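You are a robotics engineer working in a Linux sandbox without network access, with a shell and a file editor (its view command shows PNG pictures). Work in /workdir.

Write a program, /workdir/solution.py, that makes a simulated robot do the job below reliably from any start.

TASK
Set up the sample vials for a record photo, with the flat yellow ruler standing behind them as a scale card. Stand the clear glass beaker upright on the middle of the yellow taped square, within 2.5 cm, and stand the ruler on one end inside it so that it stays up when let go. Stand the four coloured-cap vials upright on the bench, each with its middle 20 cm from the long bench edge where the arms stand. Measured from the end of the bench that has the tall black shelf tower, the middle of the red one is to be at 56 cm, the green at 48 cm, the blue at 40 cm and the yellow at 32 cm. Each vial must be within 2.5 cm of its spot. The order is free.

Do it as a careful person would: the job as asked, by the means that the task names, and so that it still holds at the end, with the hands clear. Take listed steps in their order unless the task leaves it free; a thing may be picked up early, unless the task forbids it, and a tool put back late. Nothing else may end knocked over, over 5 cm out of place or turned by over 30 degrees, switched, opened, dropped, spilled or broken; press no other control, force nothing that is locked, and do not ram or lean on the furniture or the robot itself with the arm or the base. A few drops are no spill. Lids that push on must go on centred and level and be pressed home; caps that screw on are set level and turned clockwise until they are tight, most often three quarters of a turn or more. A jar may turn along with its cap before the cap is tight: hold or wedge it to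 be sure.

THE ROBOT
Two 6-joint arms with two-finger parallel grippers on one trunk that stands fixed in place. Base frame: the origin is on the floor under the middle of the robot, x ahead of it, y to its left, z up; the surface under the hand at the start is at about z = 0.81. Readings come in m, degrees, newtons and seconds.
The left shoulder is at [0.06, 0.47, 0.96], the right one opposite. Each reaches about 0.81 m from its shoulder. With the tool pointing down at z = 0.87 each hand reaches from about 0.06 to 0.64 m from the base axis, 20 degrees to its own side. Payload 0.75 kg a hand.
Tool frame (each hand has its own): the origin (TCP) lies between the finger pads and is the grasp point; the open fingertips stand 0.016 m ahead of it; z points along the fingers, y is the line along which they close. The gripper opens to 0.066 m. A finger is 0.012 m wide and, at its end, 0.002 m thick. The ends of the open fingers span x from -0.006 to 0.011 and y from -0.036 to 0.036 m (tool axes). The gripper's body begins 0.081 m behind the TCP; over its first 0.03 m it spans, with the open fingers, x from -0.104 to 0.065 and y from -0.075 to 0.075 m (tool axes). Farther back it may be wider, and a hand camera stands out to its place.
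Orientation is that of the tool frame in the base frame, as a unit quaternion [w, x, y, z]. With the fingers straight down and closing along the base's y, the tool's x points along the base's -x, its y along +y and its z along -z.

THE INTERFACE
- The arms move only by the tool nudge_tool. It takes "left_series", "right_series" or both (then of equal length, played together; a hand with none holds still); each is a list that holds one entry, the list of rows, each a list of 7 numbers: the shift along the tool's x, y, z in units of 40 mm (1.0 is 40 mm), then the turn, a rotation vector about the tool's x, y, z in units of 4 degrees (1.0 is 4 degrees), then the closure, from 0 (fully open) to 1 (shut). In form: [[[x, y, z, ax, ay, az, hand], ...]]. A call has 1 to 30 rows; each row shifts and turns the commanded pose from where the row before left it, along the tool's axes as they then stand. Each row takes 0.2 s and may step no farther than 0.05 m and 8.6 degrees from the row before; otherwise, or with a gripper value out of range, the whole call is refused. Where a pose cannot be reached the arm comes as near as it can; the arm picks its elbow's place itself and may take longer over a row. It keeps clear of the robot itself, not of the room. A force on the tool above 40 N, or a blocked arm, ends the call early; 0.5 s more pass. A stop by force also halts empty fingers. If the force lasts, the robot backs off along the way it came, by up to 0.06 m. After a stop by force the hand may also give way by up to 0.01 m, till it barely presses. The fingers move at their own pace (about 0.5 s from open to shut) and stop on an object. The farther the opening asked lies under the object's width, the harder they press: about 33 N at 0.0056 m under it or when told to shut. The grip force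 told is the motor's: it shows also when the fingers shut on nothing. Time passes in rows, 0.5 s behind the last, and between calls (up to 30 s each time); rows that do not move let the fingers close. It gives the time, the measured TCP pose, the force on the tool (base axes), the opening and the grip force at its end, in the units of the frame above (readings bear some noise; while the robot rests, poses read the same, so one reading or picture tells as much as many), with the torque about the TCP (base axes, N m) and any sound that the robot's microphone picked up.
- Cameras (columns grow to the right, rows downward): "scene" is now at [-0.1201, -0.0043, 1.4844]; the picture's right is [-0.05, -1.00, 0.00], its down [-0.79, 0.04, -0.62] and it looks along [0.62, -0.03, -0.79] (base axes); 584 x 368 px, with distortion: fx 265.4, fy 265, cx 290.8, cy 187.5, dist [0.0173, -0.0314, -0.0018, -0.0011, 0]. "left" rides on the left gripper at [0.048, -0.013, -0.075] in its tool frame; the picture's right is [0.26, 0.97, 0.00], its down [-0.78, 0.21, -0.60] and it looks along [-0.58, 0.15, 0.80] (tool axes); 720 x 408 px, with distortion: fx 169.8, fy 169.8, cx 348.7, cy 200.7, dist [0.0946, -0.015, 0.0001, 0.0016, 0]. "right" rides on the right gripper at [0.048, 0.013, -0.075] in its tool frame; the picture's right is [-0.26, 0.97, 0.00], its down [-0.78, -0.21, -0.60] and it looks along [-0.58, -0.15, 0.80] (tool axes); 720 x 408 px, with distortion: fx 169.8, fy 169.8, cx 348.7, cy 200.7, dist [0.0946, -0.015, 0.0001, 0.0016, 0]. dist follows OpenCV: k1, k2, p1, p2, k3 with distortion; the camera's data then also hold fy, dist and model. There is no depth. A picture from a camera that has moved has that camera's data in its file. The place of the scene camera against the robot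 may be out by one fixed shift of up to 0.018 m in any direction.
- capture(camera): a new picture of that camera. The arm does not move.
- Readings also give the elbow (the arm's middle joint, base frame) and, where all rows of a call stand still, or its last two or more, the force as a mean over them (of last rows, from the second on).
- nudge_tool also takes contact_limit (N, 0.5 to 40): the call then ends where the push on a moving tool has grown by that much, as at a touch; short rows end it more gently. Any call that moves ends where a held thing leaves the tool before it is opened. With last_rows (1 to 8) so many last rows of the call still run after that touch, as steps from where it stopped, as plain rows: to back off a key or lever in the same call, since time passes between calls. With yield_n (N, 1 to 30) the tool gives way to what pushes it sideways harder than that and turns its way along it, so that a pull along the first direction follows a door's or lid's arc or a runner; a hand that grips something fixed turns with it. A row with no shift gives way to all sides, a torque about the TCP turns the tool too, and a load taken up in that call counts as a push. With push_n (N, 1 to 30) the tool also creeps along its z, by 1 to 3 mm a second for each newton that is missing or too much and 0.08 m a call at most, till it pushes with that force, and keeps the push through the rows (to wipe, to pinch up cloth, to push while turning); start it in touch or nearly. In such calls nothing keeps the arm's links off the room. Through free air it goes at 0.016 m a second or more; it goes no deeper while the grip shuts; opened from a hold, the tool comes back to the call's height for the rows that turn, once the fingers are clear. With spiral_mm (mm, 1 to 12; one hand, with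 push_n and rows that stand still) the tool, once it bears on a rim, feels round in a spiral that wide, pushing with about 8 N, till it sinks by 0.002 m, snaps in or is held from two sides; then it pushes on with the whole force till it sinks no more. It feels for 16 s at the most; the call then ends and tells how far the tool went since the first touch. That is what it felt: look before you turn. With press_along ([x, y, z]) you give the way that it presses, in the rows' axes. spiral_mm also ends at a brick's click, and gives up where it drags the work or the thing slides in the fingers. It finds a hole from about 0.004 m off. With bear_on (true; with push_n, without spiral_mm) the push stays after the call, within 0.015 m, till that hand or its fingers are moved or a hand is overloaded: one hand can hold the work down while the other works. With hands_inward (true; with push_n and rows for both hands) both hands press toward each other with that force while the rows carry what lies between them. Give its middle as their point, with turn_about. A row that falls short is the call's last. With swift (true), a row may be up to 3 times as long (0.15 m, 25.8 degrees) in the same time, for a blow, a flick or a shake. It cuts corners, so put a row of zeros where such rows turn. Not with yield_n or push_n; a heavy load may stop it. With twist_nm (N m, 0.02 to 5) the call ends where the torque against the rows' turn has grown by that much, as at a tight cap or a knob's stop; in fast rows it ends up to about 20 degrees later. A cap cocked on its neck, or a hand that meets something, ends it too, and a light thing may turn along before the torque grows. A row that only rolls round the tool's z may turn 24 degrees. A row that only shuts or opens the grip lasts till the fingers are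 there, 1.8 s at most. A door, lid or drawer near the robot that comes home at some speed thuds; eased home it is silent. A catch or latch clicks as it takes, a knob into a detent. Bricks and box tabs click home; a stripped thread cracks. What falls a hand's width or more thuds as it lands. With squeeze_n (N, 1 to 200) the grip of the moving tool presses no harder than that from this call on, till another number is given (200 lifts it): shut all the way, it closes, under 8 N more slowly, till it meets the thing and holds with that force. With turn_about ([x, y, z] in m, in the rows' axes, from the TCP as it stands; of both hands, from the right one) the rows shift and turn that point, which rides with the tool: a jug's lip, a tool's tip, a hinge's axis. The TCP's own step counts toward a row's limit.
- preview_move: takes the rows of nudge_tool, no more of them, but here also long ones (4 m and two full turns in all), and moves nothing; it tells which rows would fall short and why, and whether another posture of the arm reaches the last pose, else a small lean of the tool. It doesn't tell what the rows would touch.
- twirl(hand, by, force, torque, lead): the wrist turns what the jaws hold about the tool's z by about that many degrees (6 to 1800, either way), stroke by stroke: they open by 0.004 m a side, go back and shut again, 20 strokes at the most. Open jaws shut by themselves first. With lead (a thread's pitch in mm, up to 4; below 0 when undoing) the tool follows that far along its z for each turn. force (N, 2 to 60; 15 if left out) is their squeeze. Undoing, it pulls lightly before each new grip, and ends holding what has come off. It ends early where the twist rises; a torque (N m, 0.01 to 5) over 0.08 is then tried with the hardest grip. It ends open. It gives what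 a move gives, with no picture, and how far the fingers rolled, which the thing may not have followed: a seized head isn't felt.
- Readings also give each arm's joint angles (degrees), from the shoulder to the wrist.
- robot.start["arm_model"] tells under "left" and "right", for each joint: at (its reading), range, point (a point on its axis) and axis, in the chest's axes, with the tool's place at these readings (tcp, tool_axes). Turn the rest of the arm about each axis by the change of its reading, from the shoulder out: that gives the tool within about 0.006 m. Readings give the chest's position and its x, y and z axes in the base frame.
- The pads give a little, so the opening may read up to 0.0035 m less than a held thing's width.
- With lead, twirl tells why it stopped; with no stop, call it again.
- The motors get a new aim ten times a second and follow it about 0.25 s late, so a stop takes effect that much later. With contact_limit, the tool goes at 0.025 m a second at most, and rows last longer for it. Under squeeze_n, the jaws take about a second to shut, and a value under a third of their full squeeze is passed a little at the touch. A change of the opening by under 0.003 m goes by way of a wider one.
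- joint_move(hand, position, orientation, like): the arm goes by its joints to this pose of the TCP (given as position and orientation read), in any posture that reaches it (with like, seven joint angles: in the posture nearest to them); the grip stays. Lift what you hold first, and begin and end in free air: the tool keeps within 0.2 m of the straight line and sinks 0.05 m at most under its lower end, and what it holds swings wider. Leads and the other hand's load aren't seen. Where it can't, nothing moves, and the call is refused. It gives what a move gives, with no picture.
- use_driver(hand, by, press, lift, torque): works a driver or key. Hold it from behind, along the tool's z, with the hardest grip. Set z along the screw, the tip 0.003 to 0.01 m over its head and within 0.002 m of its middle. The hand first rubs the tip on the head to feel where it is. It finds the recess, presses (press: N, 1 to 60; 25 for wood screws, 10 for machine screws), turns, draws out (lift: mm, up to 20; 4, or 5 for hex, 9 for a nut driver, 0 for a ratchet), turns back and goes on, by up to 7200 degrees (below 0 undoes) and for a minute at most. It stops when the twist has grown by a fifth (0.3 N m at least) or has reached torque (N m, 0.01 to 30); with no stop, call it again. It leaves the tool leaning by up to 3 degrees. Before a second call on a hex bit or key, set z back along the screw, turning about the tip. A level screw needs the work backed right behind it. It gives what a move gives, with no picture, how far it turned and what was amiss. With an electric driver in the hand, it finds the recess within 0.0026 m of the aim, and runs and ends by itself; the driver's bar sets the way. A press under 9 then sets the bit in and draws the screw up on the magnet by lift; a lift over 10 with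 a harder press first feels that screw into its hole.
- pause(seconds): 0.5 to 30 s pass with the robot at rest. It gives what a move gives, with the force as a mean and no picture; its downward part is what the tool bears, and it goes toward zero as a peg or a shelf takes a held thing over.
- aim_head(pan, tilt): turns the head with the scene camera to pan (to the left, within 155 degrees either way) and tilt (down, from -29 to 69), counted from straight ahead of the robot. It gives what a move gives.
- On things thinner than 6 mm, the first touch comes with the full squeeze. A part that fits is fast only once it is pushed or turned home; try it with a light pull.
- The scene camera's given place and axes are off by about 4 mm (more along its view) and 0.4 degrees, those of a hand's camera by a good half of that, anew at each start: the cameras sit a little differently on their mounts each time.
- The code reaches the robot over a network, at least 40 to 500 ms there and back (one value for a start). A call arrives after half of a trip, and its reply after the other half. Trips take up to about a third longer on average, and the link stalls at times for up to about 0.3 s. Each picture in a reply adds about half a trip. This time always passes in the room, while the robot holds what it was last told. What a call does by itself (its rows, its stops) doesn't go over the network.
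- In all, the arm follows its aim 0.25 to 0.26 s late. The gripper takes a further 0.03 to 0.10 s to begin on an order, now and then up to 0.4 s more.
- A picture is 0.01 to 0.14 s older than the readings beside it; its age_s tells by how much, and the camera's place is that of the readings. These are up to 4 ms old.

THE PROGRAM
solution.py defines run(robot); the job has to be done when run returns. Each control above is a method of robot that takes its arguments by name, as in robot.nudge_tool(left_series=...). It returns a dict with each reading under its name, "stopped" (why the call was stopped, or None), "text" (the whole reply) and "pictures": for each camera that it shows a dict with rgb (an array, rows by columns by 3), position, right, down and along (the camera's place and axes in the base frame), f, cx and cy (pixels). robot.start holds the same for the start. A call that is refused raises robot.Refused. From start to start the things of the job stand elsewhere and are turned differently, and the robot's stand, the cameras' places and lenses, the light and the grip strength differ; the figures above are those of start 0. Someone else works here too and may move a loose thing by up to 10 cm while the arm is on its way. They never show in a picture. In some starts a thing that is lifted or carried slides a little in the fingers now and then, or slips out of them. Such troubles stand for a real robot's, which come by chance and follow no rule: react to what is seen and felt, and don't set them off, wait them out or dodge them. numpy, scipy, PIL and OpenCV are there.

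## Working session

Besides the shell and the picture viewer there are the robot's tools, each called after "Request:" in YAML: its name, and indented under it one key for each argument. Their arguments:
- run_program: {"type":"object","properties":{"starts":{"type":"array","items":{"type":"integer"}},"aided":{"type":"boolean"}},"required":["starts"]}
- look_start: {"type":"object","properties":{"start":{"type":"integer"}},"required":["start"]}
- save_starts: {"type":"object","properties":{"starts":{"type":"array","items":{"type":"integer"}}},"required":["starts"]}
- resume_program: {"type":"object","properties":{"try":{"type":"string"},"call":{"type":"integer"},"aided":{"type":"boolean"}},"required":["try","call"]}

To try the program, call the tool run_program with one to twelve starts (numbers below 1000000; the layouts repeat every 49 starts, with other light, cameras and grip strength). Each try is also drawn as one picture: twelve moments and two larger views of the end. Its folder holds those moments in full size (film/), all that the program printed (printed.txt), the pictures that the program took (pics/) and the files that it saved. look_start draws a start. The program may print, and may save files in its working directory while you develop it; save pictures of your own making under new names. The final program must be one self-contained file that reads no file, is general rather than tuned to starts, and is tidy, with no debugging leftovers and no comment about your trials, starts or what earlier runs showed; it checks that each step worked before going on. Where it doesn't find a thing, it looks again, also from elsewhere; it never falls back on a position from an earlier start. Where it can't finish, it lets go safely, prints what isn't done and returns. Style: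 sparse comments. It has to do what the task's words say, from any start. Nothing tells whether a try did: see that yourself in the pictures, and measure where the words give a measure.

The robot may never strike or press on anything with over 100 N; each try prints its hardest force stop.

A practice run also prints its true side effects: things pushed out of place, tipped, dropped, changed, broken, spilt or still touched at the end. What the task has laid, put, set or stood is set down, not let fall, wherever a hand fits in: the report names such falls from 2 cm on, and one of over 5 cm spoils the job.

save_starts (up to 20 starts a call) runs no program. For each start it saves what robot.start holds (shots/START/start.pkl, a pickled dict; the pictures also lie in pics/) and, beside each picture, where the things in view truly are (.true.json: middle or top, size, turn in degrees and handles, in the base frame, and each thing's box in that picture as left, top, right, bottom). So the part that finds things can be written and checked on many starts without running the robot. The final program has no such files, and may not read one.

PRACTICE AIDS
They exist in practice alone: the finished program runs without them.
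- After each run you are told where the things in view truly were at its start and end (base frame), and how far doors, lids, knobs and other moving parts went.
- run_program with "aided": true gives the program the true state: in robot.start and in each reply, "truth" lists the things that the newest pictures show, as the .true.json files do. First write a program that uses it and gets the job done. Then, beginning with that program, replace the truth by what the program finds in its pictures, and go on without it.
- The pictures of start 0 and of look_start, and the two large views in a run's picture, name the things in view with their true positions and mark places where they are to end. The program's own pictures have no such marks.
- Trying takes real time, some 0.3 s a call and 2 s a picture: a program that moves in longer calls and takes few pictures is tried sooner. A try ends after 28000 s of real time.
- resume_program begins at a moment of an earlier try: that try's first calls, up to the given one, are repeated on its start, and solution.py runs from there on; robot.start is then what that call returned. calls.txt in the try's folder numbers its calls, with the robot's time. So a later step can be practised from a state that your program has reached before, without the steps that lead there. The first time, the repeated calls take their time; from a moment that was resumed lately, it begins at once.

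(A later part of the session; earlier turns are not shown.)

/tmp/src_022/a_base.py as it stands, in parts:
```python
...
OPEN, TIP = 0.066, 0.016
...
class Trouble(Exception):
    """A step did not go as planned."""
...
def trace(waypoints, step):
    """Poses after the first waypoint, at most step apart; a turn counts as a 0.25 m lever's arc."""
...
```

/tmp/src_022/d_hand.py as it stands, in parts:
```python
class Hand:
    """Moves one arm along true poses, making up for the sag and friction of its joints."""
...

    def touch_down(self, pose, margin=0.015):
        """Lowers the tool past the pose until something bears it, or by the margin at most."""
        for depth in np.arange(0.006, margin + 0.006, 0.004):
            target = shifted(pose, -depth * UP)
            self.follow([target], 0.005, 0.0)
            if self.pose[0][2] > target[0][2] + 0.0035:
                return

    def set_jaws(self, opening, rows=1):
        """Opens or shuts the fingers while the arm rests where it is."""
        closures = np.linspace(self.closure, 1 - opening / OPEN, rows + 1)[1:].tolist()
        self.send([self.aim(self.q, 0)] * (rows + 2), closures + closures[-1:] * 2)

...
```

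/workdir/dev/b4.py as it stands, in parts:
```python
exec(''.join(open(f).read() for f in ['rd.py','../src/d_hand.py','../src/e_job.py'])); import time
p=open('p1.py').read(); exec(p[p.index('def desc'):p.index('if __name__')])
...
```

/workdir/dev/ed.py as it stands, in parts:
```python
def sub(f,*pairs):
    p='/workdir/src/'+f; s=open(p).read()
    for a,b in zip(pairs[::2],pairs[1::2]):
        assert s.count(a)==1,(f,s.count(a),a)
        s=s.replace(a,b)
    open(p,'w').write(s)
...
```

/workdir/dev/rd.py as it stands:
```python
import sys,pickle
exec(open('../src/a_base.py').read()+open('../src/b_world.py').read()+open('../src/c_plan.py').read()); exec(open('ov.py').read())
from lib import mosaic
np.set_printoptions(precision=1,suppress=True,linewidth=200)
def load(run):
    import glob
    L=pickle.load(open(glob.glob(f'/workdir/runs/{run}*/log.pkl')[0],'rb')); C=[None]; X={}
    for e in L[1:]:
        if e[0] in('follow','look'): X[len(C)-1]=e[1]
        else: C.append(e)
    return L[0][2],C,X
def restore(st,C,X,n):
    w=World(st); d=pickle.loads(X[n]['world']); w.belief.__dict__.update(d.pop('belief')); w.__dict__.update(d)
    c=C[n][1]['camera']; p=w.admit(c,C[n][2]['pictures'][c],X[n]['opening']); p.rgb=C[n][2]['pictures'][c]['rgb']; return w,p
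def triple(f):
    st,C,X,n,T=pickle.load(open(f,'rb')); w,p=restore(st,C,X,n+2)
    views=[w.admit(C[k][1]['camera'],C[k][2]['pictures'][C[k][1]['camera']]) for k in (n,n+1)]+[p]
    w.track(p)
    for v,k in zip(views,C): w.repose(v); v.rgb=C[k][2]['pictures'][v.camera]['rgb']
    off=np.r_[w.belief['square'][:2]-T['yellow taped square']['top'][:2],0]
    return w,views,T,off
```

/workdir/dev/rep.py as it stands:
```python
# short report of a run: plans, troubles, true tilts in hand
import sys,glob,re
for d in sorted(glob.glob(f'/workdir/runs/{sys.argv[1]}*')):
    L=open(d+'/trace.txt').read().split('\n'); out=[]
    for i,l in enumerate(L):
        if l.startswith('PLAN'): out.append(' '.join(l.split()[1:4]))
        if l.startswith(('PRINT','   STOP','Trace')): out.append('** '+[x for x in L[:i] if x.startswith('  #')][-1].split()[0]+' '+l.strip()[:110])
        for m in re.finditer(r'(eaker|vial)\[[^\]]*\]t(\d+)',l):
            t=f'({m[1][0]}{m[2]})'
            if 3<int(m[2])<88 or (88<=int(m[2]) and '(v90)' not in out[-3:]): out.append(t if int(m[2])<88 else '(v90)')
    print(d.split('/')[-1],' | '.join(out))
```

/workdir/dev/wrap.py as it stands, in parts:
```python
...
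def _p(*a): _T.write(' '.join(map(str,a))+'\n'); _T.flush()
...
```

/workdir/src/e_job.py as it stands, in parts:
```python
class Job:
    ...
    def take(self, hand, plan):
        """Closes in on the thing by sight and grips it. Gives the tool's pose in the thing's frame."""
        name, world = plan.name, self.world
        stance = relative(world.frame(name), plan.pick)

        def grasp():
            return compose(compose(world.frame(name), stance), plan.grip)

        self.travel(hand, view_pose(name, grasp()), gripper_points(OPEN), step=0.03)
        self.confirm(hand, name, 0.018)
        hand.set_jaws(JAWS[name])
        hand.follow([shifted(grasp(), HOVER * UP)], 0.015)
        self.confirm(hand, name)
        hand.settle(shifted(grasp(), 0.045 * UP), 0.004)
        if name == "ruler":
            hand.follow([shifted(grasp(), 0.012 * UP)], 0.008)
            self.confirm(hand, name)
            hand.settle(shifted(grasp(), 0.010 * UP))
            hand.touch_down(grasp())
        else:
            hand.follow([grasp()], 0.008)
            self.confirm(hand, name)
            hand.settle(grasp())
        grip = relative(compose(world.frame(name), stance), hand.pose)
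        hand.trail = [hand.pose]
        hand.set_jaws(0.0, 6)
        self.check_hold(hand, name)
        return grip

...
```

```bash
cd /workdir/dev; cat lib.py; cat ov.py; python3 - <<E
from rd import *
st,C,X=load('024_start98')
ims=[cv2.resize(C[n][2]['pictures'][C[n][1]['camera']]['rgb'],None,fx=1.5,fy=1.5,interpolation=cv2.INTER_CUBIC) for n in (80,81,82,86)]
H=max(i.shape[0] for i in ims);W=max(i.shape[1] for i in ims)
M=np.zeros((2*H,2*W,3),np.uint8)
for k,i in enumerate(ims): M[k//2*H:k//2*H+i.shape[0],k%2*W:k%2*W+i.shape[1]]=i
cv2.imwrite('/workdir/view/edge.png',M[...,::-1])
E
```

```text
import json,pickle,numpy as np,cv2
from scipy.spatial.transform import Rotation as Rot
from scipy.optimize import least_squares
class Cam:
    def __init__(s,p):
        s.p=np.array(p['position'],float); R=np.array([p['right'],p['down'],p['along']],float).T
        u,_,v=np.linalg.svd(R); s.R=u@v
        s.K=np.array([[p['f'],0,p['cx']],[0,p.get('fy',p['f']),p['cy']],[0,0,1]],float); s.d=np.array(p['dist'],float); s.rgb=p.get('rgb')
    def proj(s,P):
        P=np.atleast_2d(np.array(P,float)); q=(P-s.p)@s.R
        x,y=q[:,0]/q[:,2],q[:,1]/q[:,2]; r2=x*x+y*y; k1,k2,p1,p2,k3=s.d
        g=1+k1*r2+k2*r2**2+k3*r2**3
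        xd=x*g+2*p1*x*y+p2*(r2+2*x*x); yd=y*g+p1*(r2+2*y*y)+2*p2*x*y
        return np.c_[xd*s.K[0,0]+s.K[0,2],yd*s.K[1,1]+s.K[1,2]]
    def ray(s,uv):
        uv=np.atleast_2d(np.array(uv,float))
        n=cv2.undistortPointsIter(uv[:,None],s.K,s.d,None,None,(3,60,1e-8))[:,0]
        return np.c_[n,np.ones(len(n))]@s.R.T
    def plane(s,uv,z):
        r=s.ray(uv); return s.p+r*((z-s.p[2])/r[:,2])[:,None]
def load(s): return pickle.load(open(f'/workdir/shots/{s}/start.pkl','rb'))
def truth(s):
    T={}
    for c in ['scene','left','right']:
        for t in json.load(open(f'/workdir/shots/{s}/pics/000_{c}.true.json'))['things']:
            T[(t['name'],tuple(t.get('centre',t.get('top'))))]=t
    return list(T.values())
def ortho(c,z,x0,x1,y0,y1,res):
    xs=np.arange(x1,x0,-res); ys=np.arange(y1,y0,-res)
    X,Y=np.meshgrid(xs,ys,indexing='ij'); uv=c.proj(np.c_[X.ravel(),Y.ravel(),np.full(X.size,z)]).reshape(*X.shape,2).astype(np.float32)
    return cv2.remap(c.rgb,uv[...,0],uv[...,1],cv2.INTER_CUBIC)
import itertools
def q2R(q): return Rot.from_quat([q[1],q[2],q[3],q[0]]).as_matrix()
def corners(t):
    c=np.array(t['centre']); s=np.array(t['size'])/2; R=Rot.from_euler('z',t['yaw'],degrees=True).as_matrix()
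    if 'vial' in t['name']:
        a=np.linspace(0,6.28,16); return np.array([c+[s[1]*np.cos(b),s[1]*np.sin(b),k*s[2]] for b in a for k in (-1,1)])
    return np.array([c+R@(s*k) for k in itertools.product((-1,1),repeat=3)])
def mosaic(ims,cols,path,scale=1):
    h=max(i.shape[0] for i in ims); w=max(i.shape[1] for i in ims); rows=-(-len(ims)//cols)
    M=np.zeros((rows*h,cols*w,3),np.uint8)
    for k,i in enumerate(ims): M[k//cols*h:k//cols*h+i.shape[0],k%cols*w:k%cols*w+i.shape[1]]=i
    if scale!=1: M=cv2.resize(M,None,fx=scale,fy=scale,interpolation=cv2.INTER_AREA if scale<1 else cv2.INTER_CUBIC)
    cv2.imwrite('/workdir/view/'+path,M[...,::-1])
def overlay(w,p,rgb,scale=3,names=None,crop=None):
    im=cv2.resize(np.ascontiguousarray(rgb),None,fx=scale,fy=scale,interpolation=cv2.INTER_CUBIC)
    def dots(P,c,r=1):
        for u,v in p.project(np.atleast_2d(P)):
            if u>-5e3: cv2.circle(im,(int(((u+.5)*scale-.5)*16),int(((v+.5)*scale-.5)*16)),int(r*16),c,-1,cv2.LINE_AA,4)
    for n in names or w.placed:
        if n in ('square','ruler','bench'): dots(w.outline(n,w.belief,p.position)[0],(255,0,0),1.5)
        elif n=='beaker':
            ring=heading(np.arange(24)*np.pi/12)*BEAKER_R
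            for h in (0,BEAKER_H): dots(on_bench(w.belief[n],h)+ring,(0,255,255),1.2)
        elif n in HUES: dots(w.belief[n],(255,0,255),2)
    if p.camera!='scene':
        P,R=w.hand_pose(p.camera,p.joints)
        for s in (-1,1): dots(finger_points(p.opening,s).reshape(-1,3)@R.T+P,(0,255,0),1.2)
    if crop is not None:
        c=p.project(np.array(crop[0]))*scale; im=cv2.getRectSubPix(im,crop[1],(float(c[0]),float(c[1])))
    return im
```

View /workdir/view/edge.png

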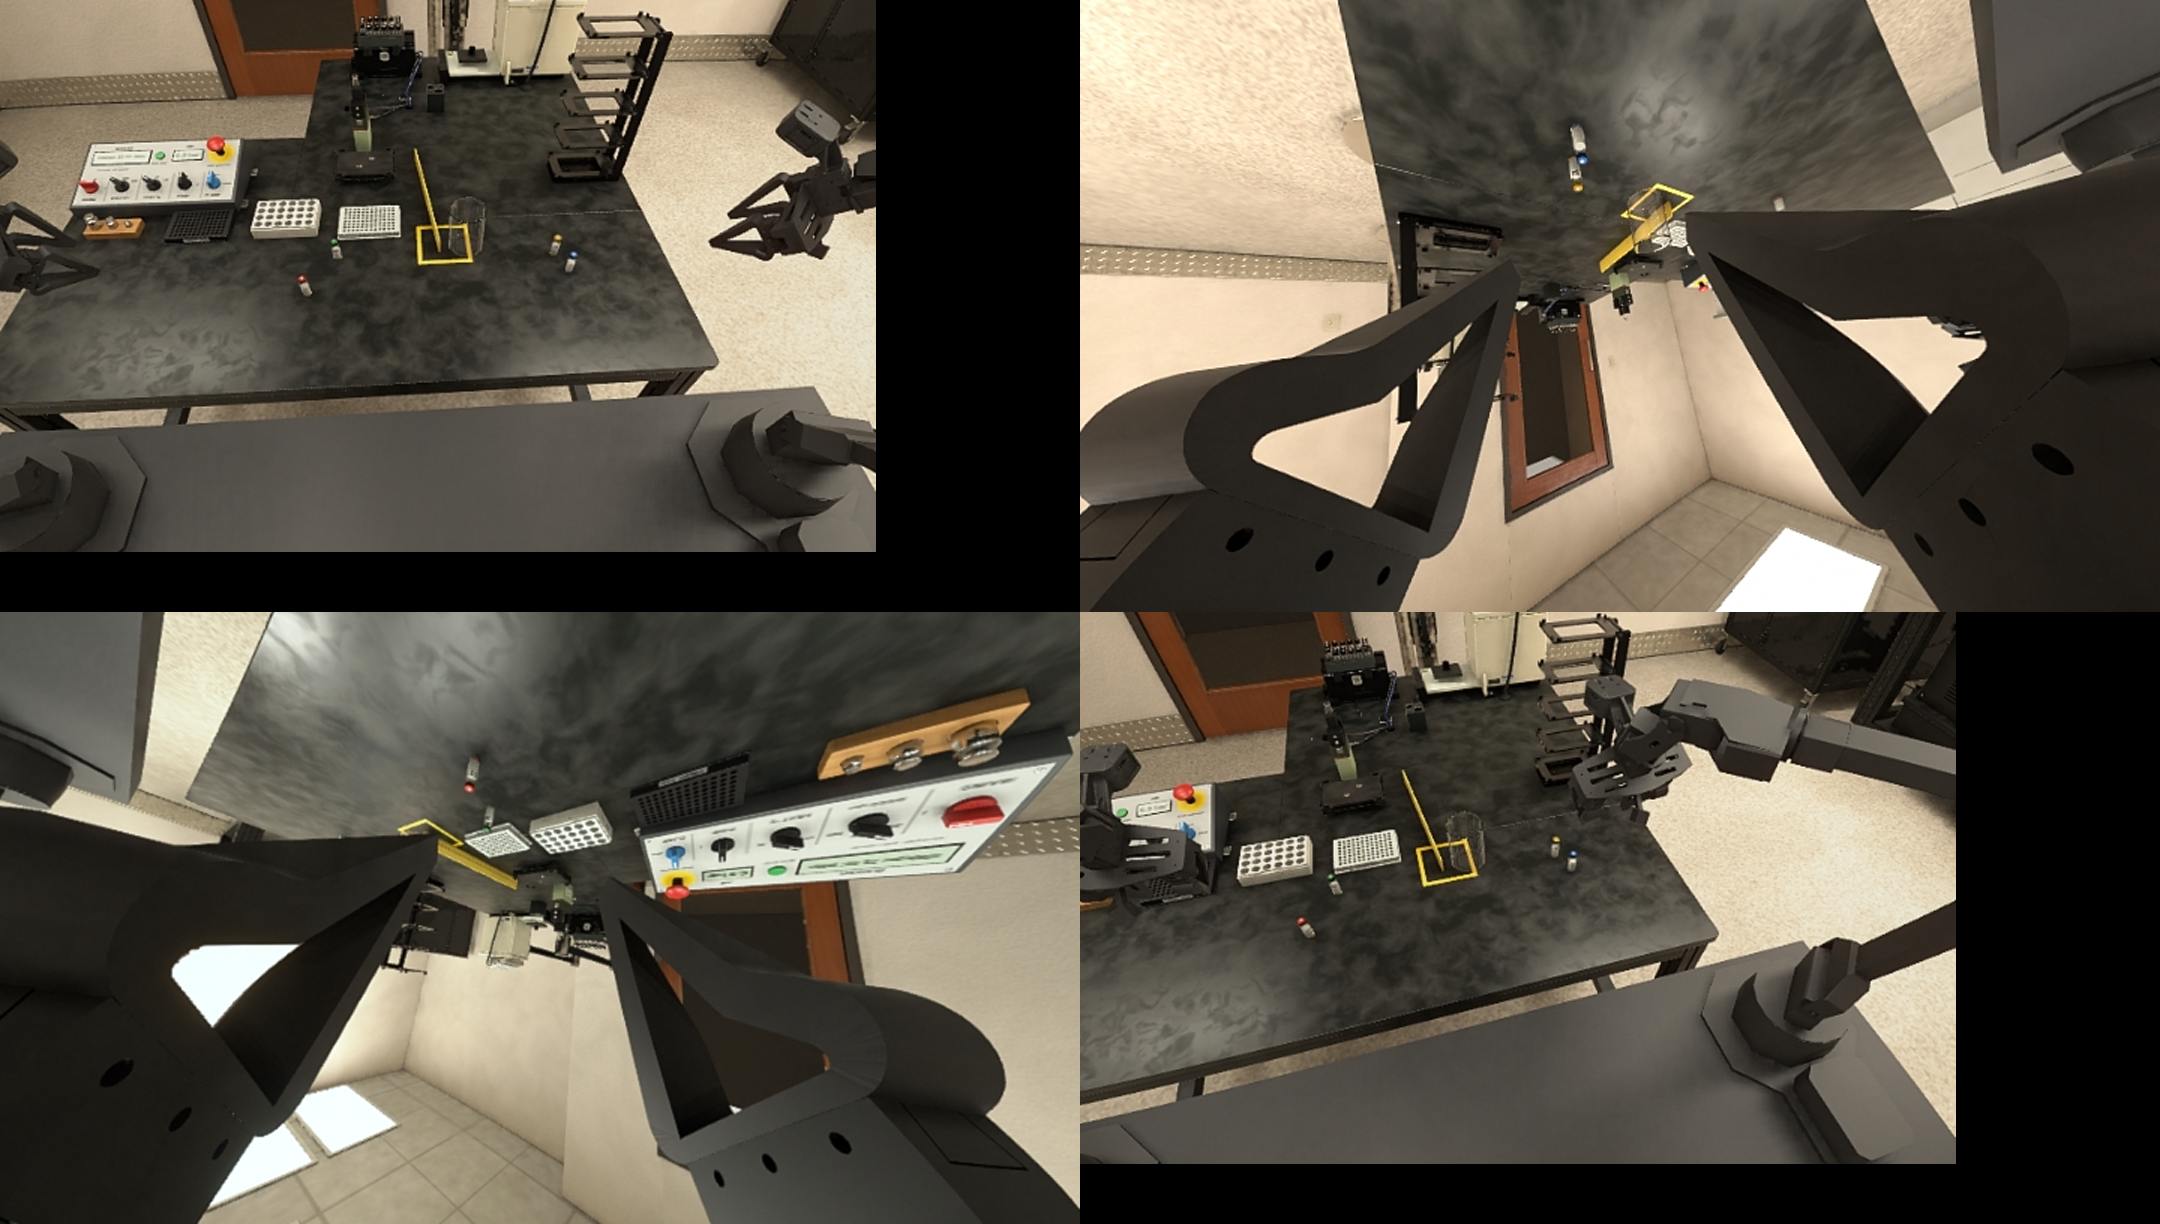

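```bash
cd /workdir/dev; cp -r ../src /tmp/src_028; for d in ../runs/026* ../runs/027*; do awk '/0.005, 0.0/{l=$0} /jaws 0.0 ->/{if($6<20) print FILENAME, l, "=>", $6}' $d/trace.txt | cut -c1-220; done
python3 - <<E
from ed import *
sub('d_hand.py','''    def touch_down(self, pose, margin=0.015):
        """Lowers the tool past the pose until something bears it, or by the margin at most."""''','''    def touch_down(self, pose, margin=0.015, lag=0.0035):
        """Lowers the tool past the pose until something holds it back by lag, or by the margin at most."""''',
'target[0][2] + 0.0035:','target[0][2] + lag:')
sub('e_job.py','hand.touch_down(grasp())','hand.touch_down(grasp(), lag=0.006)')
E
cat > x10.py <<E

# experiment: lets go of the ruler part-way through its first carries
_fol=Hand.follow; _sr=Job.stand_ruler; _X={'n':0,'at':None}
def _stand(self,hand,plan):
    rng=_X.setdefault('rng',np.random.default_rng(int(abs(self.robot.start['left_position'][0])*1e5)+SEED))
    _X.update(k=0,at=None)
    if _X['n']<3: _X['at']=(2,rng.uniform(.3,1)) if rng.uniform()<.6 else (3,rng.uniform(0.1,1))
    try: return _sr(self,hand,plan)
    finally: _X['at']=None
def _f(self,way,step=0.022,learn=0.3):
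    if _X['at'] and self.closure>.99:
        _X['k']+=1
        if _X['k']==_X['at'][0]:
            poses=trace([self.pose]+way,step); k=max(1,int(len(poses)*_X['at'][1])); _X['n']+=1; _p('PRINT DROP',_X['at']); _X['at']=None
            _fol(self,poses[:k],step*1.3); self.set_jaws(min(self.opening+.008,OPEN),1); self.set_jaws(0.0,1); raise Trouble('dropped')
    return _fol(self,way,step,learn)
Hand.follow=_f; Job.stand_ruler=_stand; Job.MOST_FAILURES=9
SEED=1
E
python3 build.py x10.py
```

```text
built 1720 lines
```

```bash
cd /workdir/runs; grep -h -B2 'jaws 0.0 -> [0-9]\.\|jaws 0.0 -> -' 026*/trace.txt 027*/trace.txt | cut -c1-150 | head -40; cat ../dev/x8.py
```

```text
def _run(robot):
    job=Job(robot); w=job.world; job.prepare(); job.survey(); hand=job.hands['right']; pl=job.planner
    frame=w.frame('ruler'); out=collections.defaultdict(list)
    def grip(t):
        tilt=np.radians(t); axes=tool_axes(0.0,tilt); tip=np.array([0,0,FINGER[0,2]*np.sin(tilt)-RULER_T/2]); return (tip-TIP*axes[:,2],axes)
    pick=max(pl.variants('right','ruler',frame),key=lambda f:f[1][1,0]); stance=relative(frame,pick); T=[6]
    grasp=lambda:compose(compose(w.frame('ruler'),stance),grip(T[0]))
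    job.travel(hand,view_pose('ruler',grasp()),gripper_points(OPEN),step=.03); job.confirm(hand,'ruler'); hand.set_jaws(.056)
    for k,(t,sq) in enumerate(METHODS):
        T[0]=t; before=w.ruler_pose(); res=''
        try:
            hand.follow([shifted(grasp(),.016*UP)],.012); job.confirm(hand,'ruler'); hand.settle(shifted(grasp(),.010*UP))
            before=w.ruler_pose(); hand.touch_down(grasp())
            hand.read(robot.nudge_tool(right_series=[[[0,0,0,0,0,0,hand.closure]]],squeeze_n=sq))
            hand.set_jaws(0,8); base=hand.pose; res='%.1f'%(hand.opening*1e3); w0=hand.opening
            if hand.holds('ruler'):
                hand.follow([shifted(base,.05*UP),shifted(base,.02*UP),shifted(base,.05*UP),shifted(base,.02*UP)],.008)
                if not hand.holds('ruler'): raise Trouble('left')
                if abs(hand.opening-w0)>2e-4: res+='>%.1f'%(hand.opening*1e3)
                hand.touch_down(base)
        except Trouble as e: res+='LOST' if 'left' in str(e) else 'X'
        w.put_ruler(before,[.008,.008,.0002,.04,.001,.001]); hand.set_jaws(.056,4); out[t,sq].append(res)
    for k,v in out.items(): print(k,*v)
METHODS=[(0,200),(12,200),(0,10),(12,10)]*6
```

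Request:
run_program:
  starts: [103,104,105,106,107,108,110,111]
  aided: true

```text
start 103: the program ran to its end; ended at 1057 s after 338 calls; force stops 0; side effects: none; picture: runs/029_start103/film.png
truly, at the start (base frame, m): sample vial middle [0.399, 0.301, 0.833], turned -89.0 degrees; black bench top [0.588, 0.265, 0.81], turned -90.0 degrees; sample vial middle [0.483, 0.277, 0.833], turned -168.0 degrees; lab beaker middle [0.579, -0.147, 0.857], turned -131.0 degrees; yellow taped square top [0.542, 0.09, 0.81], turned -90.0 degrees; ruler middle [0.33, 0.094, 0.811], turned 85.0 degrees; sample vial middle [0.396, -0.155, 0.833], turned -166.0 degrees; sample vial middle [0.458, -0.157, 0.833], turned -140.0 degrees; microplate lid middle [0.588, 0.24, 0.823], turned -90.0 degrees; microplate middle [0.588, 0.24, 0.817], turned -90.0 degrees
truly, at the end (base frame, m): sample vial middle [0.434, 0.213, 0.833], turned 170.0 degrees; black bench top [0.588, 0.265, 0.81], turned -90.0 degrees; sample vial middle [0.434, 0.135, 0.833], turned 163.0 degrees; lab beaker middle [0.542, 0.09, 0.857], turned -78.0 degrees; yellow taped square top [0.542, 0.09, 0.81], turned -90.0 degrees; ruler middle [0.412, 0.093, 0.811], turned 155.0 degrees; sample vial middle [0.396, -0.155, 0.833], turned -166.0 degrees; sample vial middle [0.438, -0.022, 0.833], turned -104.0 degrees; vial rack middle [0.601, 0.41, 0.824], turned -90.0 degrees; microplate lid middle [0.588, 0.24, 0.823], turned -90.0 degrees; microplate middle [0.588, 0.24, 0.817], turned -90.0 degrees; microplate middle [0.596, 0.585, 0.817], turned -88.0 degrees
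truly, parts that move: front clamp jaw slides from -1 (shut) to 3 (open) mm: -1.1 at the start, -1.1 to -1.1 on the way, -1.1 at the end; rear clamp jaw slides from -1 (shut) to 3 (open) mm: -1.1 at the start, -1.1 to -1.1 on the way, -1.1 at the end; clamp valve turns from 0 (shut) to 90 (open) degrees: 0 at the start, 0 to 0 on the way, 0 at the end; air pump switch turns from 0 (shut) to 90 (open) degrees: 0 at the start, 0 to 0 on the way, 0 at the end; emergency stop slides from 0 (shut) to 6 (open) mm: 0 at the start, 0 to 0 on the way, 0 at the end
beaker: it is not where it was
ruler: dropped
ruler: the left arm was stopped: stopped in row 9 (left hand): the held thing left the tool; the commanded pose is now the measured one
ruler: the left arm was stopped: stopped in row 14 (left hand): the held thing left the tool; the commanded pose is now the measured one
yellow: it is not where it was
yellow: it is not where it was
yellow: it is not where it was
yellow: it is not where it was
yellow: it is not where it was
yellow: it is not where it was
not in place: ruler, blue vial

start 104: the program ran to its end; ended at 856 s after 313 calls; force stops 0; side effects: ruler was dropped, not set down; picture: runs/029_start104/film.png
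truly, at the start (base frame, m): sample vial middle [0.382, 0.286, 0.833], turned 29.0 degrees; black bench top [0.588, 0.215, 0.81], turned -90.0 degrees; sample vial middle [0.46, 0.238, 0.833], turned 5.0 degrees; lab beaker middle [0.456, -0.114, 0.857], turned -166.0 degrees; yellow taped square top [0.542, 0.04, 0.81], turned -90.0 degrees; ruler middle [0.313, 0.072, 0.811], turned 87.0 degrees; sample vial middle [0.35, -0.231, 0.833], turned 59.0 degrees; sample vial middle [0.42, -0.252, 0.833], turned -55.0 degrees; microplate lid middle [0.542, 0.159, 0.823], turned -90.0 degrees; microplate middle [0.542, 0.159, 0.817], turned -90.0 degrees; vial rack middle [0.555, 0.329, 0.824], turned -90.0 degrees
truly, at the end (base frame, m): sample vial middle [0.44, 0.164, 0.833], turned 8.0 degrees; black bench top [0.588, 0.215, 0.81], turned -90.0 degrees; sample vial middle [0.437, 0.085, 0.833], turned -11.0 degrees; lab beaker middle [0.545, 0.045, 0.857], turned -157.0 degrees; yellow taped square top [0.542, 0.04, 0.81], turned -90.0 degrees; ruler middle [0.597, 0.038, 0.95], turned -8.0 degrees; sample vial middle [0.437, 0.006, 0.833], turned 96.0 degrees; sample vial middle [0.436, -0.069, 0.833], turned -40.0 degrees; vial rack middle [0.555, 0.329, 0.824], turned -90.0 degrees; microplate middle [0.55, 0.504, 0.817], turned -88.0 degrees; twenty gram test weight middle [0.55, 0.645, 0.827], turned -90.0 degrees; microplate lid middle [0.557, 0.16, 0.823], turned -92.0 degrees; microplate middle [0.556, 0.16, 0.817], turned -92.0 degrees; test weight stand middle [0.55, 0.679, 0.818], turned -90.0 degrees
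truly, parts that move: front clamp jaw slides from -1 (shut) to 3 (open) mm: -1.1 at the start, -1.1 to -1.1 on the way, -1.1 at the end; clamp valve turns from 0 (shut) to 90 (open) degrees: 0 at the start, 0 to 0 on the way, 0 at the end; rear clamp jaw slides from -1 (shut) to 3 (open) mm: -1.1 at the start, -1.1 to -1.1 on the way, -1.1 at the end; air pump switch turns from 0 (shut) to 90 (open) degrees: 0 at the start, 0 to 0 on the way, 0 at the end; emergency stop slides from 0 (shut) to 6 (open) mm: 0 at the start, 0 to 0 on the way, 0 at the end
ruler: dropped
ruler: dropped
ruler: dropped
ruler: it is not where it was
everything is in place

start 105: the program ran to its end; ended at 523 s after 222 calls; force stops 0; side effects: none; picture: runs/029_start105/film.png
truly, at the start (base frame, m): sample vial middle [0.379, 0.201, 0.833], turned 93.0 degrees; black bench top [0.588, 0.165, 0.81], turned -90.0 degrees; sample vial middle [0.445, 0.21, 0.833], turned -135.0 degrees; lab beaker middle [0.623, -0.271, 0.857], turned 0.0 degrees; yellow taped square top [0.542, -0.01, 0.81], turned -90.0 degrees; ruler middle [0.305, 0.013, 0.811], turned 108.0 degrees; sample vial middle [0.361, -0.282, 0.833], turned 168.0 degrees; sample vial middle [0.45, -0.279, 0.833], turned -43.0 degrees; microplate lid middle [0.542, 0.102, 0.823], turned -90.0 degrees; microplate middle [0.542, 0.102, 0.817], turned -90.0 degrees; vial rack middle [0.555, 0.272, 0.824], turned -90.0 degrees
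truly, at the end (base frame, m): sample vial middle [0.436, 0.112, 0.833], turned 90.0 degrees; black bench top [0.588, 0.165, 0.81], turned -90.0 degrees; sample vial middle [0.435, 0.029, 0.833], turned -174.0 degrees; lab beaker middle [0.542, -0.01, 0.857], turned 21.0 degrees; yellow taped square top [0.542, -0.01, 0.81], turned -90.0 degrees; ruler middle [0.696, -0.077, 0.862], turned 155.0 degrees; sample vial middle [0.435, -0.045, 0.833], turned -150.0 degrees; sample vial middle [0.437, -0.125, 0.833], turned -27.0 degrees; microplate middle [0.55, 0.447, 0.817], turned -88.0 degrees; vial rack middle [0.555, 0.272, 0.824], turned -90.0 degrees; twenty gram test weight middle [0.55, 0.588, 0.827], turned -90.0 degrees; fifty gram test weight middle [0.55, 0.619, 0.831], turned -90.0 degrees; test weight stand middle [0.55, 0.622, 0.818], turned -90.0 degrees; hundred gram test weight middle [0.55, 0.654, 0.835], turned -90.0 degrees
truly, parts that move: front clamp jaw slides from -1 (shut) to 3 (open) mm: -1.1 at the start, -1.1 to -1.1 on the way, -1.1 at the end; clamp valve turns from 0 (shut) to 90 (open) degrees: 0 at the start, 0 to 0 on the way, 0 at the end; air pump switch turns from 0 (shut) to 90 (open) degrees: 0 at the start, 0 to 0 on the way, 0 at the end; emergency stop slides from 0 (shut) to 6 (open) mm: 0 at the start, 0 to 0 on the way, 0 at the end; shaker heat dial turns from -60 (shut) to 60 (open) degrees: -60 at the start, -60 to -60 on the way, -60 at the end; shaker speed dial turns from -60 (shut) to 60 (open) degrees: -60 at the start, -60 to -60 on the way, -60 at the end; shaker run key slides from 0 (shut) to 2 (open) mm: -0 at the start, -0 to -0 on the way, -0 at the end; mains switch turns from 0 (shut) to 90 (open) degrees: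 90 at the start, 90 to 90 on the way, 90 at the end
ruler: dropped
red: it is not where it was
not in place: ruler

start 106: the program ran to its end; ended at 468 s after 188 calls; force stops 0; side effects: none; picture: runs/029_start106/film.png
truly, at the start (base frame, m): sample vial middle [0.442, 0.198, 0.833], turned 109.0 degrees; black bench top [0.588, 0.165, 0.81], turned -90.0 degrees; sample vial middle [0.51, 0.183, 0.833], turned 146.0 degrees; lab beaker middle [0.53, -0.123, 0.857], turned 125.0 degrees; yellow taped square top [0.542, -0.01, 0.81], turned -90.0 degrees; ruler middle [0.343, 0.055, 0.811], turned -94.0 degrees; sample vial middle [0.419, -0.266, 0.833], turned 178.0 degrees; sample vial middle [0.484, -0.238, 0.833], turned -86.0 degrees; microplate lid middle [0.606, 0.14, 0.823], turned -90.0 degrees; microplate middle [0.606, 0.14, 0.817], turned -90.0 degrees
truly, at the end (base frame, m): sample vial middle [0.434, 0.111, 0.833], turned 101.0 degrees; black bench top [0.588, 0.165, 0.81], turned -90.0 degrees; sample vial middle [0.432, 0.032, 0.833], turned 127.0 degrees; lab beaker middle [0.541, -0.017, 0.857], turned 117.0 degrees; yellow taped square top [0.542, -0.01, 0.81], turned -90.0 degrees; ruler middle [0.671, -0.046, 0.868], turned -19.0 degrees; sample vial middle [0.433, -0.047, 0.833], turned -163.0 degrees; sample vial middle [0.435, -0.125, 0.833], turned -72.0 degrees; microplate middle [0.614, 0.485, 0.817], turned -88.0 degrees; vial rack middle [0.619, 0.31, 0.824], turned -90.0 degrees
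truly, parts that move: front clamp jaw slides from -1 (shut) to 3 (open) mm: -1.1 at the start, -1.1 to -1.1 on the way, -1.1 at the end; rear clamp jaw slides from -1 (shut) to 3 (open) mm: -1.1 at the start, -1.1 to -1.1 on the way, -1.1 at the end; clamp valve turns from 0 (shut) to 90 (open) degrees: 0 at the start, 0 to 0 on the way, 0 at the end; emergency stop slides from 0 (shut) to 6 (open) mm: 0 at the start, 0 to 0 on the way, 0 at the end; air pump switch turns from 0 (shut) to 90 (open) degrees: 0 at the start, 0 to 0 on the way, 0 at the end; shaker heat dial turns from -60 (shut) to 60 (open) degrees: -60 at the start, -60 to -60 on the way, -60 at the end
ruler: dropped
not in place: ruler

start 107: the program ran to its end; ended at 413 s after 185 calls; force stops 0; side effects: none; picture: runs/029_start107/film.png
truly, at the start (base frame, m): sample vial middle [0.412, 0.223, 0.833], turned -15.0 degrees; black bench top [0.588, 0.165, 0.81], turned -90.0 degrees; sample vial middle [0.464, 0.208, 0.833], turned -66.0 degrees; lab beaker middle [0.493, -0.164, 0.857], turned 84.0 degrees; yellow taped square top [0.542, -0.01, 0.81], turned -90.0 degrees; ruler middle [0.341, -0.008, 0.811], turned -107.0 degrees; sample vial middle [0.402, -0.254, 0.833], turned -3.0 degrees; sample vial middle [0.485, -0.276, 0.833], turned -23.0 degrees; microplate lid middle [0.571, 0.14, 0.823], turned -90.0 degrees; microplate middle [0.571, 0.14, 0.817], turned -90.0 degrees
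truly, at the end (base frame, m): sample vial middle [0.435, 0.111, 0.833], turned -23.0 degrees; black bench top [0.588, 0.165, 0.81], turned -90.0 degrees; sample vial middle [0.436, 0.031, 0.833], turned -106.0 degrees; lab beaker middle [0.542, -0.015, 0.857], turned 82.0 degrees; yellow taped square top [0.542, -0.01, 0.81], turned -90.0 degrees; ruler middle [0.692, -0.021, 0.811], turned -148.0 degrees; sample vial middle [0.436, -0.046, 0.833], turned 13.0 degrees; sample vial middle [0.437, -0.126, 0.833], turned -5.0 degrees; microplate middle [0.579, 0.485, 0.817], turned -88.0 degrees; vial rack middle [0.584, 0.31, 0.824], turned -90.0 degrees; fifty gram test weight middle [0.579, 0.657, 0.831], turned -90.0 degrees
truly, parts that move: front clamp jaw slides from -1 (shut) to 3 (open) mm: -1.1 at the start, -1.1 to -1.1 on the way, -1.1 at the end; clamp valve turns from 0 (shut) to 90 (open) degrees: 0 at the start, 0 to 0 on the way, 0 at the end; air pump switch turns from 0 (shut) to 90 (open) degrees: 0 at the start, 0 to 0 on the way, 0 at the end; emergency stop slides from 0 (shut) to 6 (open) mm: 0 at the start, 0 to 0 on the way, 0 at the end; shaker speed dial turns from -60 (shut) to 60 (open) degrees: -60 at the start, -60 to -60 on the way, -60 at the end; shaker heat dial turns from -60 (shut) to 60 (open) degrees: -60 at the start, -60 to -60 on the way, -60 at the end
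ruler: dropped
not in place: ruler

start 108: the program ran to its end; ended at 1793 s after 499 calls; force stops 0; side effects: none; picture: runs/029_start108/film.png
truly, at the start (base frame, m): sample vial middle [0.386, 0.19, 0.833], turned -63.0 degrees; black bench top [0.588, 0.165, 0.81], turned -90.0 degrees; sample vial middle [0.467, 0.155, 0.833], turned -49.0 degrees; lab beaker middle [0.553, -0.153, 0.857], turned -179.0 degrees; yellow taped square top [0.542, -0.01, 0.81], turned -90.0 degrees; ruler middle [0.321, 0.059, 0.811], turned 92.0 degrees; sample vial middle [0.367, -0.282, 0.833], turned -25.0 degrees; sample vial middle [0.434, -0.265, 0.833], turned 99.0 degrees; microplate lid middle [0.542, 0.104, 0.823], turned -90.0 degrees; microplate middle [0.542, 0.104, 0.817], turned -90.0 degrees; vial rack middle [0.555, 0.274, 0.824], turned -90.0 degrees
truly, at the end (base frame, m): sample vial middle [0.439, 0.114, 0.833], turned -19.0 degrees; black bench top [0.588, 0.165, 0.81], turned -90.0 degrees; sample vial middle [0.467, 0.155, 0.833], turned -49.0 degrees; lab beaker middle [0.542, -0.02, 0.857], turned 179.0 degrees; yellow taped square top [0.542, -0.01, 0.81], turned -90.0 degrees; ruler middle [0.475, -0.035, 0.811], turned 138.0 degrees; sample vial middle [0.437, -0.044, 0.833], turned 28.0 degrees; sample vial middle [0.438, -0.123, 0.833], turned 114.0 degrees; microplate middle [0.55, 0.449, 0.817], turned -88.0 degrees; vial rack middle [0.555, 0.274, 0.824], turned -90.0 degrees; twenty gram test weight middle [0.55, 0.59, 0.827], turned -90.0 degrees; fifty gram test weight middle [0.55, 0.621, 0.831], turned -90.0 degrees; test weight stand middle [0.55, 0.624, 0.818], turned -90.0 degrees; hundred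 gram test weight middle [0.55, 0.656, 0.835], turned -90.0 degrees
truly, parts that move: front clamp jaw slides from -1 (shut) to 3 (open) mm: -1.1 at the start, -1.1 to -1.1 on the way, -1.1 at the end; clamp valve turns from 0 (shut) to 90 (open) degrees: 0 at the start, 0 to 0 on the way, 0 at the end; emergency stop slides from 0 (shut) to 6 (open) mm: 0 at the start, 0 to 0 on the way, 0 at the end; air pump switch turns from 0 (shut) to 90 (open) degrees: 0 at the start, 0 to 0 on the way, 0 at the end; shaker heat dial turns from -60 (shut) to 60 (open) degrees: -60 at the start, -60 to -60 on the way, -60 at the end; shaker speed dial turns from -60 (shut) to 60 (open) degrees: -60 at the start, -60 to -60 on the way, -60 at the end; mains switch turns from 0 (shut) to 90 (open) degrees: 90 at the start, 90 to 90 on the way, 90 at the end; shaker run key slides from 0 (shut) to 2 (open) mm: -0 at the start, -0 to -0 on the way, -0 at the end
ruler: dropped
ruler: dropped
ruler: dropped
yellow: it is not where it was
yellow: it is not where it was
blue: it is not where it was
yellow: it is not where it was
yellow: it is not where it was
yellow: it is not where it was
yellow: it is not where it was
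not in place: ruler, green vial

start 110: the program ran to its end; ended at 839 s after 276 calls; force stops 0; side effects: ruler was dropped, not set down; picture: runs/029_start110/film.png
truly, at the start (base frame, m): sample vial middle [0.338, 0.305, 0.833], turned -96.0 degrees; black bench top [0.588, 0.265, 0.81], turned -90.0 degrees; sample vial middle [0.392, 0.296, 0.833], turned 136.0 degrees; lab beaker middle [0.558, -0.062, 0.857], turned -148.0 degrees; yellow taped square top [0.542, 0.09, 0.81], turned -90.0 degrees; ruler middle [0.287, 0.063, 0.811], turned 106.0 degrees; sample vial middle [0.308, -0.119, 0.833], turned -151.0 degrees; sample vial middle [0.396, -0.133, 0.833], turned 160.0 degrees; microplate lid middle [0.504, 0.24, 0.823], turned -90.0 degrees; microplate middle [0.504, 0.24, 0.817], turned -90.0 degrees; vial rack middle [0.517, 0.41, 0.824], turned -90.0 degrees
truly, at the end (base frame, m): sample vial middle [0.439, 0.219, 0.833], turned -100.0 degrees; black bench top [0.588, 0.265, 0.81], turned -90.0 degrees; sample vial middle [0.392, 0.296, 0.833], turned 136.0 degrees; lab beaker middle [0.544, 0.087, 0.857], turned -111.0 degrees; yellow taped square top [0.542, 0.09, 0.81], turned -90.0 degrees; ruler middle [0.492, 0.152, 0.811], turned 174.0 degrees; sample vial middle [0.439, 0.058, 0.833], turned -121.0 degrees; sample vial middle [0.439, -0.017, 0.833], turned -171.0 degrees; vial rack middle [0.517, 0.41, 0.824], turned -90.0 degrees; microplate lid middle [0.522, 0.25, 0.826], turned -101.0 degrees; microplate middle [0.516, 0.256, 0.817], turned -93.0 degrees; microplate middle [0.512, 0.585, 0.817], turned -88.0 degrees; twenty gram test weight middle [0.512, 0.726, 0.827], turned -90.0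 degrees
truly, parts that move: front clamp jaw slides from -1 (shut) to 3 (open) mm: -1.1 at the start, -1.1 to -1.1 on the way, -1.1 at the end; rear clamp jaw slides from -1 (shut) to 3 (open) mm: -1.1 at the start, -1.1 to -1.1 on the way, -1.1 at the end; clamp valve turns from 0 (shut) to 90 (open) degrees: 0 at the start, 0 to 0 on the way, 0 at the end; emergency stop slides from 0 (shut) to 6 (open) mm: 0 at the start, 0 to 0 on the way, 0 at the end; air pump switch turns from 0 (shut) to 90 (open) degrees: 0 at the start, 0 to 0 on the way, 0 at the end
ruler: it is not where it was
ruler: dropped
ruler: dropped
ruler: the left hand has no proper hold of it
ruler: the left hand has no clear way
not in place: ruler, green vial

start 111: the program ran to its end; ended at 687 s after 244 calls; force stops 0; side effects: none; picture: runs/029_start111/film.png
truly, at the start (base frame, m): sample vial middle [0.399, 0.25, 0.833], turned -84.0 degrees; black bench top [0.588, 0.215, 0.81], turned -90.0 degrees; sample vial middle [0.486, 0.235, 0.833], turned -10.0 degrees; lab beaker middle [0.445, -0.049, 0.857], turned 78.0 degrees; yellow taped square top [0.542, 0.04, 0.81], turned -90.0 degrees; ruler middle [0.308, 0.091, 0.811], turned 91.0 degrees; sample vial middle [0.374, -0.178, 0.833], turned 78.0 degrees; sample vial middle [0.459, -0.174, 0.833], turned -51.0 degrees; microplate lid middle [0.58, 0.19, 0.823], turned -90.0 degrees; microplate middle [0.58, 0.19, 0.817], turned -90.0 degrees
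truly, at the end (base frame, m): sample vial middle [0.436, 0.162, 0.833], turned -91.0 degrees; black bench top [0.588, 0.215, 0.81], turned -90.0 degrees; sample vial middle [0.436, 0.084, 0.833], turned -28.0 degrees; lab beaker middle [0.547, 0.033, 0.857], turned 106.0 degrees; yellow taped square top [0.542, 0.04, 0.81], turned -90.0 degrees; ruler middle [0.605, -0.1, 0.811], turned -23.0 degrees; sample vial middle [0.44, 0.004, 0.833], turned 111.0 degrees; sample vial middle [0.439, -0.075, 0.833], turned -40.0 degrees; vial rack middle [0.593, 0.36, 0.824], turned -90.0 degrees; microplate middle [0.588, 0.535, 0.817], turned -88.0 degrees; microplate lid middle [0.58, 0.19, 0.823], turned -90.0 degrees; microplate middle [0.58, 0.19, 0.817], turned -90.0 degrees
truly, parts that move: front clamp jaw slides from -1 (shut) to 3 (open) mm: -1.1 at the start, -1.1 to -1.1 on the way, -1.1 at the end; rear clamp jaw slides from -1 (shut) to 3 (open) mm: -1.1 at the start, -1.1 to -1.1 on the way, -1.1 at the end; clamp valve turns from 0 (shut) to 90 (open) degrees: 0 at the start, 0 to 0 on the way, 0 at the end; emergency stop slides from 0 (shut) to 6 (open) mm: 0 at the start, 0 to 0 on the way, 0 at the end; air pump switch turns from 0 (shut) to 90 (open) degrees: 0 at the start, 0 to 0 on the way, 0 at the end; shaker heat dial turns from -60 (shut) to 60 (open) degrees: -60 at the start, -60 to -60 on the way, -60 at the end
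ruler: dropped
ruler: dropped
not in place: ruler
```

```bash
cd /workdir/dev; python3 rep.py 029; for d in ../runs/029*; do echo == $d; grep -A12 'PRINT ruler' $d/trace.txt | grep -m3 -o 'T ruler.*' ; grep 'SURVEY' $d/trace.txt | tail -1 | cut -c1-250; done
```

```text
029_start103 be:r c1.8 t43 | be:l c1.8 t43 | ** #37 PRINT beaker: it is not where it was | be:l c2.2 t43 | ru:l c0.4 t0 | ** #81 PRINT DROP (2, 0.5539736246193614) | ** #84 PRINT ruler: dropped | (v90) | ru:l c2.4 t8 | ** #104 STOP time_s: 278.2 | ** #104 PRINT ruler: the left arm was stopped: stopped in row 9 (left hand): the held thing left the tool; the command | (v90) | ru:l c1.1 t8 | ** #124 PRINT DROP (2, 0.5102826404306517) | ** #124 STOP time_s: 328.1 | ** #124 PRINT ruler: the left arm was stopped: stopped in row 14 (left hand): the held thing left the tool; the comman | (v90) | ye:r c0.2 t28 | gr:l c0.1 t20 | re:l c0.5 t34 | (v90) | ye:r c0.1 t28 | ** #211 PRINT yellow: it is not where it was | ye:r c0.1 t28 | ** #227 PRINT yellow: it is not where it was | ye:r c0.1 t28 | ** #243 PRINT yellow: it is not where it was | ye:r c0.1 t28 | ** #259 PRINT yellow: it is not where it was | ye:r c0.1 t28 | ** #275 PRINT yellow: it is not where it was | ye:r c0.1 t28 | ** #291 PRINT yellow: it is not where it was | NONE | NONE | NONE | NONE | ** #338 PRINT not in place: ruler, blue vial
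029_start104 be:r c7.1 t56 | (e7) | ru:l c1.1 t4 | ** #45 PRINT DROP (2, 0.9147112872567238) | ** #49 PRINT ruler: dropped | ru:l c8.7 t32 | ru:l c2.0 t8 | ** #96 PRINT DROP (2, 0.5705446852306744) | ** #99 PRINT ruler: dropped | ru:l c1.4 t8 | ** #119 PRINT DROP (2, 0.7607041730784136) | ** #122 PRINT ruler: dropped | bl:r c0.6 t35 | gr:l c0.0 t20 | re:l c0.1 t20 | ru:r c6.8 t8 | ye:r c0.0 t20 | ru:l c1.9 t8 | ** #250 PRINT ruler: it is not where it was | ru:r c5.2 t20 | ru:l c1.0 t4 | NONE | ** #313 PRINT everything is in place
029_start105 be:r c4.1 t50 | ru:l c3.3 t8 | ** #45 PRINT DROP (2, 0.9422365631298406) | ** #49 PRINT ruler: dropped | bl:r c0.3 t20 | ye:r c0.0 t20 | gr:l c0.2 t28 | re:l c0.0 t20 | NONE | NONE | re:l c4.9 t45 | ** #175 PRINT red: it is not where it was | NONE | NONE | NONE | NONE | ** #222 PRINT not in place: ruler
029_start106 be:r c4.0 t50 | ru:l c3.8 t4 | ** #48 PRINT DROP (3, 0.14422471516115187) | ** #51 PRINT ruler: dropped | bl:r c0.1 t20 | ye:r c0.0 t20 | gr:l c0.1 t28 | re:l c0.0 t20 | NONE | NONE | NONE | NONE | ** #188 PRINT not in place: ruler
029_start107 be:r c3.8 t50 | ru:r c2.6 t8 | ** #45 PRINT DROP (2, 0.9089015540721794) | ** #49 PRINT ruler: dropped | bl:r c0.1 t20 | ye:r c0.0 t20 | gr:l c0.2 t28 | re:l c0.0 t20 | NONE | NONE | NONE | NONE | ** #185 PRINT not in place: ruler
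029_start108 be:r c4.2 t50 | ru:l c3.4 t4 | ** #46 PRINT DROP (2, 0.4749589917233324) | ** #49 PRINT ruler: dropped | ru:l c4.8 t12 | ** #70 PRINT DROP (2, 0.4152428430548931) | ** #73 PRINT ruler: dropped | ru:l c3.5 t8 | ** #93 PRINT DROP (2, 0.6283157000776141) | ** #96 PRINT ruler: dropped | bl:r c0.3 t28 | ye:r c0.0 t20 | re:l c0.5 t20 | NONE | NONE | ye:r c0.0 t20 | ** #206 PRINT yellow: it is not where it was | NONE | NONE | ye:r c0.0 t20 | ** #248 PRINT yellow: it is not where it was | NONE | NONE | bl:l c1.5 t45 | ** #284 PRINT blue: it is not where it was | NONE | NONE | ye:r c0.0 t20 | ** #326 PRINT yellow: it is not where it was | NONE | NONE | ye:r c0.0 t20 | ** #368 PRINT yellow: it is not where it was | NONE | NONE | ye:r c0.0 t20 | ** #410 PRINT yellow: it is not where it was | NONE | NONE | ye:r c0.0 t20 | ** #452 PRINT yellow: it is not where it was | NONE | NONE | NONE | NONE | ** #499 PRINT not in place: ruler, green vial
029_start110 be:r c2.4 t43 | (e7) | be:l c1.5 t35 | ru:l c0.1 t0 | ** #65 PRINT ruler: it is not where it was | ru:l c1.4 t4 | ** #89 PRINT DROP (3, 0.29573446887325006) | ** #92 PRINT ruler: dropped | ru:l c1.3 t4 | ** #114 PRINT DROP (2, 0.8626884390856573) | ** #117 PRINT ruler: dropped | bl:l c1.2 t40 | ye:r c0.2 t28 | re:l c0.1 t10 | ru:l c5.7 t12 | ** #207 PRINT ruler: the left hand has no proper hold of it | ru:l c5.6 t12 | ** #227 PRINT ruler: the left hand has no clear way | NONE | NONE | NONE | NONE | ** #276 PRINT not in place: ruler, green vial
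029_start111 be:l c3.3 t50 | (e7) | ru:l c1.6 t4 | ** #51 PRINT DROP (3, 0.21315388363394489) | ** #54 PRINT ruler: dropped | ru:r c10.8 t32 | ru:l c1.5 t4 | ** #105 PRINT DROP (3, 0.3344181837229432) | ** #108 PRINT ruler: dropped | bl:r c0.6 t35 | ye:r c0.0 t20 | gr:l c0.0 t20 | re:l c0.0 t20 | NONE | NONE | NONE | NONE | ** #244 PRINT not in place: ruler
== ../runs/029_start103
T ruler: dropped
T ruler: the left arm was stopped: stopped in row 9 (left hand): the held thing left the tool; the commanded pose is now the measured one
T ruler: the left arm was stopped: stopped in row 14 (left hand): the held thing left the tool; the commanded pose is now the measured one
SURVEY t=1037 bea[543.  88.] ben[ 240. -347.] blu[ 402. -158.] gre[440. 132.] red[440. 211.] rul[418.  90. 812.] squ[548.  87.] yel[444. -25.] ruler [155.  -0.  -0.] benchyaw -0.1
== ../runs/029_start104
T ruler: dropped
T ruler[601 103 824]t169
T ruler[601 103 824]t169
SURVEY t=854 bea[547.  43.] ben[ 233. -393.] blu[438.   6.] gre[438.  84.] red[442. 163.] rul[598.  36. 950.] squ[543.  39.] yel[437. -69.] ruler [ -7.7 -60.   -4.5] benchyaw -0.3
== ../runs/029_start105
T ruler: dropped
T ruler[696 -77 862]t19
T ruler[696 -77 862]t19
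SURVEY t=502 bea[544.  -9.] ben[ 235. -446.] blu[435. -46.] gre[435.  29.] red[436. 111.] squ[543. -10.] yel[ 438. -126.] ruler None benchyaw 0.1
== ../runs/029_start106
T ruler: dropped
T ruler[671 -46 868]t21
T ruler[671 -46 868]t21
SURVEY t=445 bea[534. -18.] ben[ 235. -449.] blu[433. -50.] gre[432.  29.] red[434. 108.] squ[543. -13.] yel[ 435. -128.] ruler None benchyaw 0.1
== ../runs/029_start107
T ruler: dropped
SURVEY t=394 bea[542. -18.] ben[ 232. -450.] blu[436. -50.] gre[437.  27.] red[436. 107.] rul[694. -27. 811.] squ[543. -15.] yel[ 437. -131.] ruler [31.9 -0.   0. ] benchyaw -0.3
== ../runs/029_start108
T ruler: dropped
T ruler: dropped
T ruler[400  65 811]t180
SURVEY t=1772 bea[541. -15.] ben[ 237. -440.] blu[437. -39.] gre[467. 160.] red[439. 118.] rul[476. -31. 812.] squ[542.  -6.] yel[ 438. -119.] ruler [138.6  -0.   -0. ] benchyaw 0.1
== ../runs/029_start110
T ruler: it is not where it was
T ruler: dropped
T ruler[498 214 827]t0
SURVEY t=816 bea[543.  85.] ben[ 231. -344.] blu[436.  56.] gre[391. 295.] red[436. 218.] rul[489. 150. 812.] squ[539.  87.] yel[435. -19.] ruler [173.6   0.    0. ] benchyaw -0.3
== ../runs/029_start111
T ruler: dropped
T ruler[655 -30 811]t180
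T ruler[655 -30 811]t180
SURVEY t=664 bea[545.  29.] ben[ 230. -397.] blu[439.   0.] gre[437.  81.] red[438. 158.] rul[ 605. -106.  812.] squ[543.  35.] yel[437. -77.] ruler [156.4  -0.   -0. ] benchyaw -0.7
```

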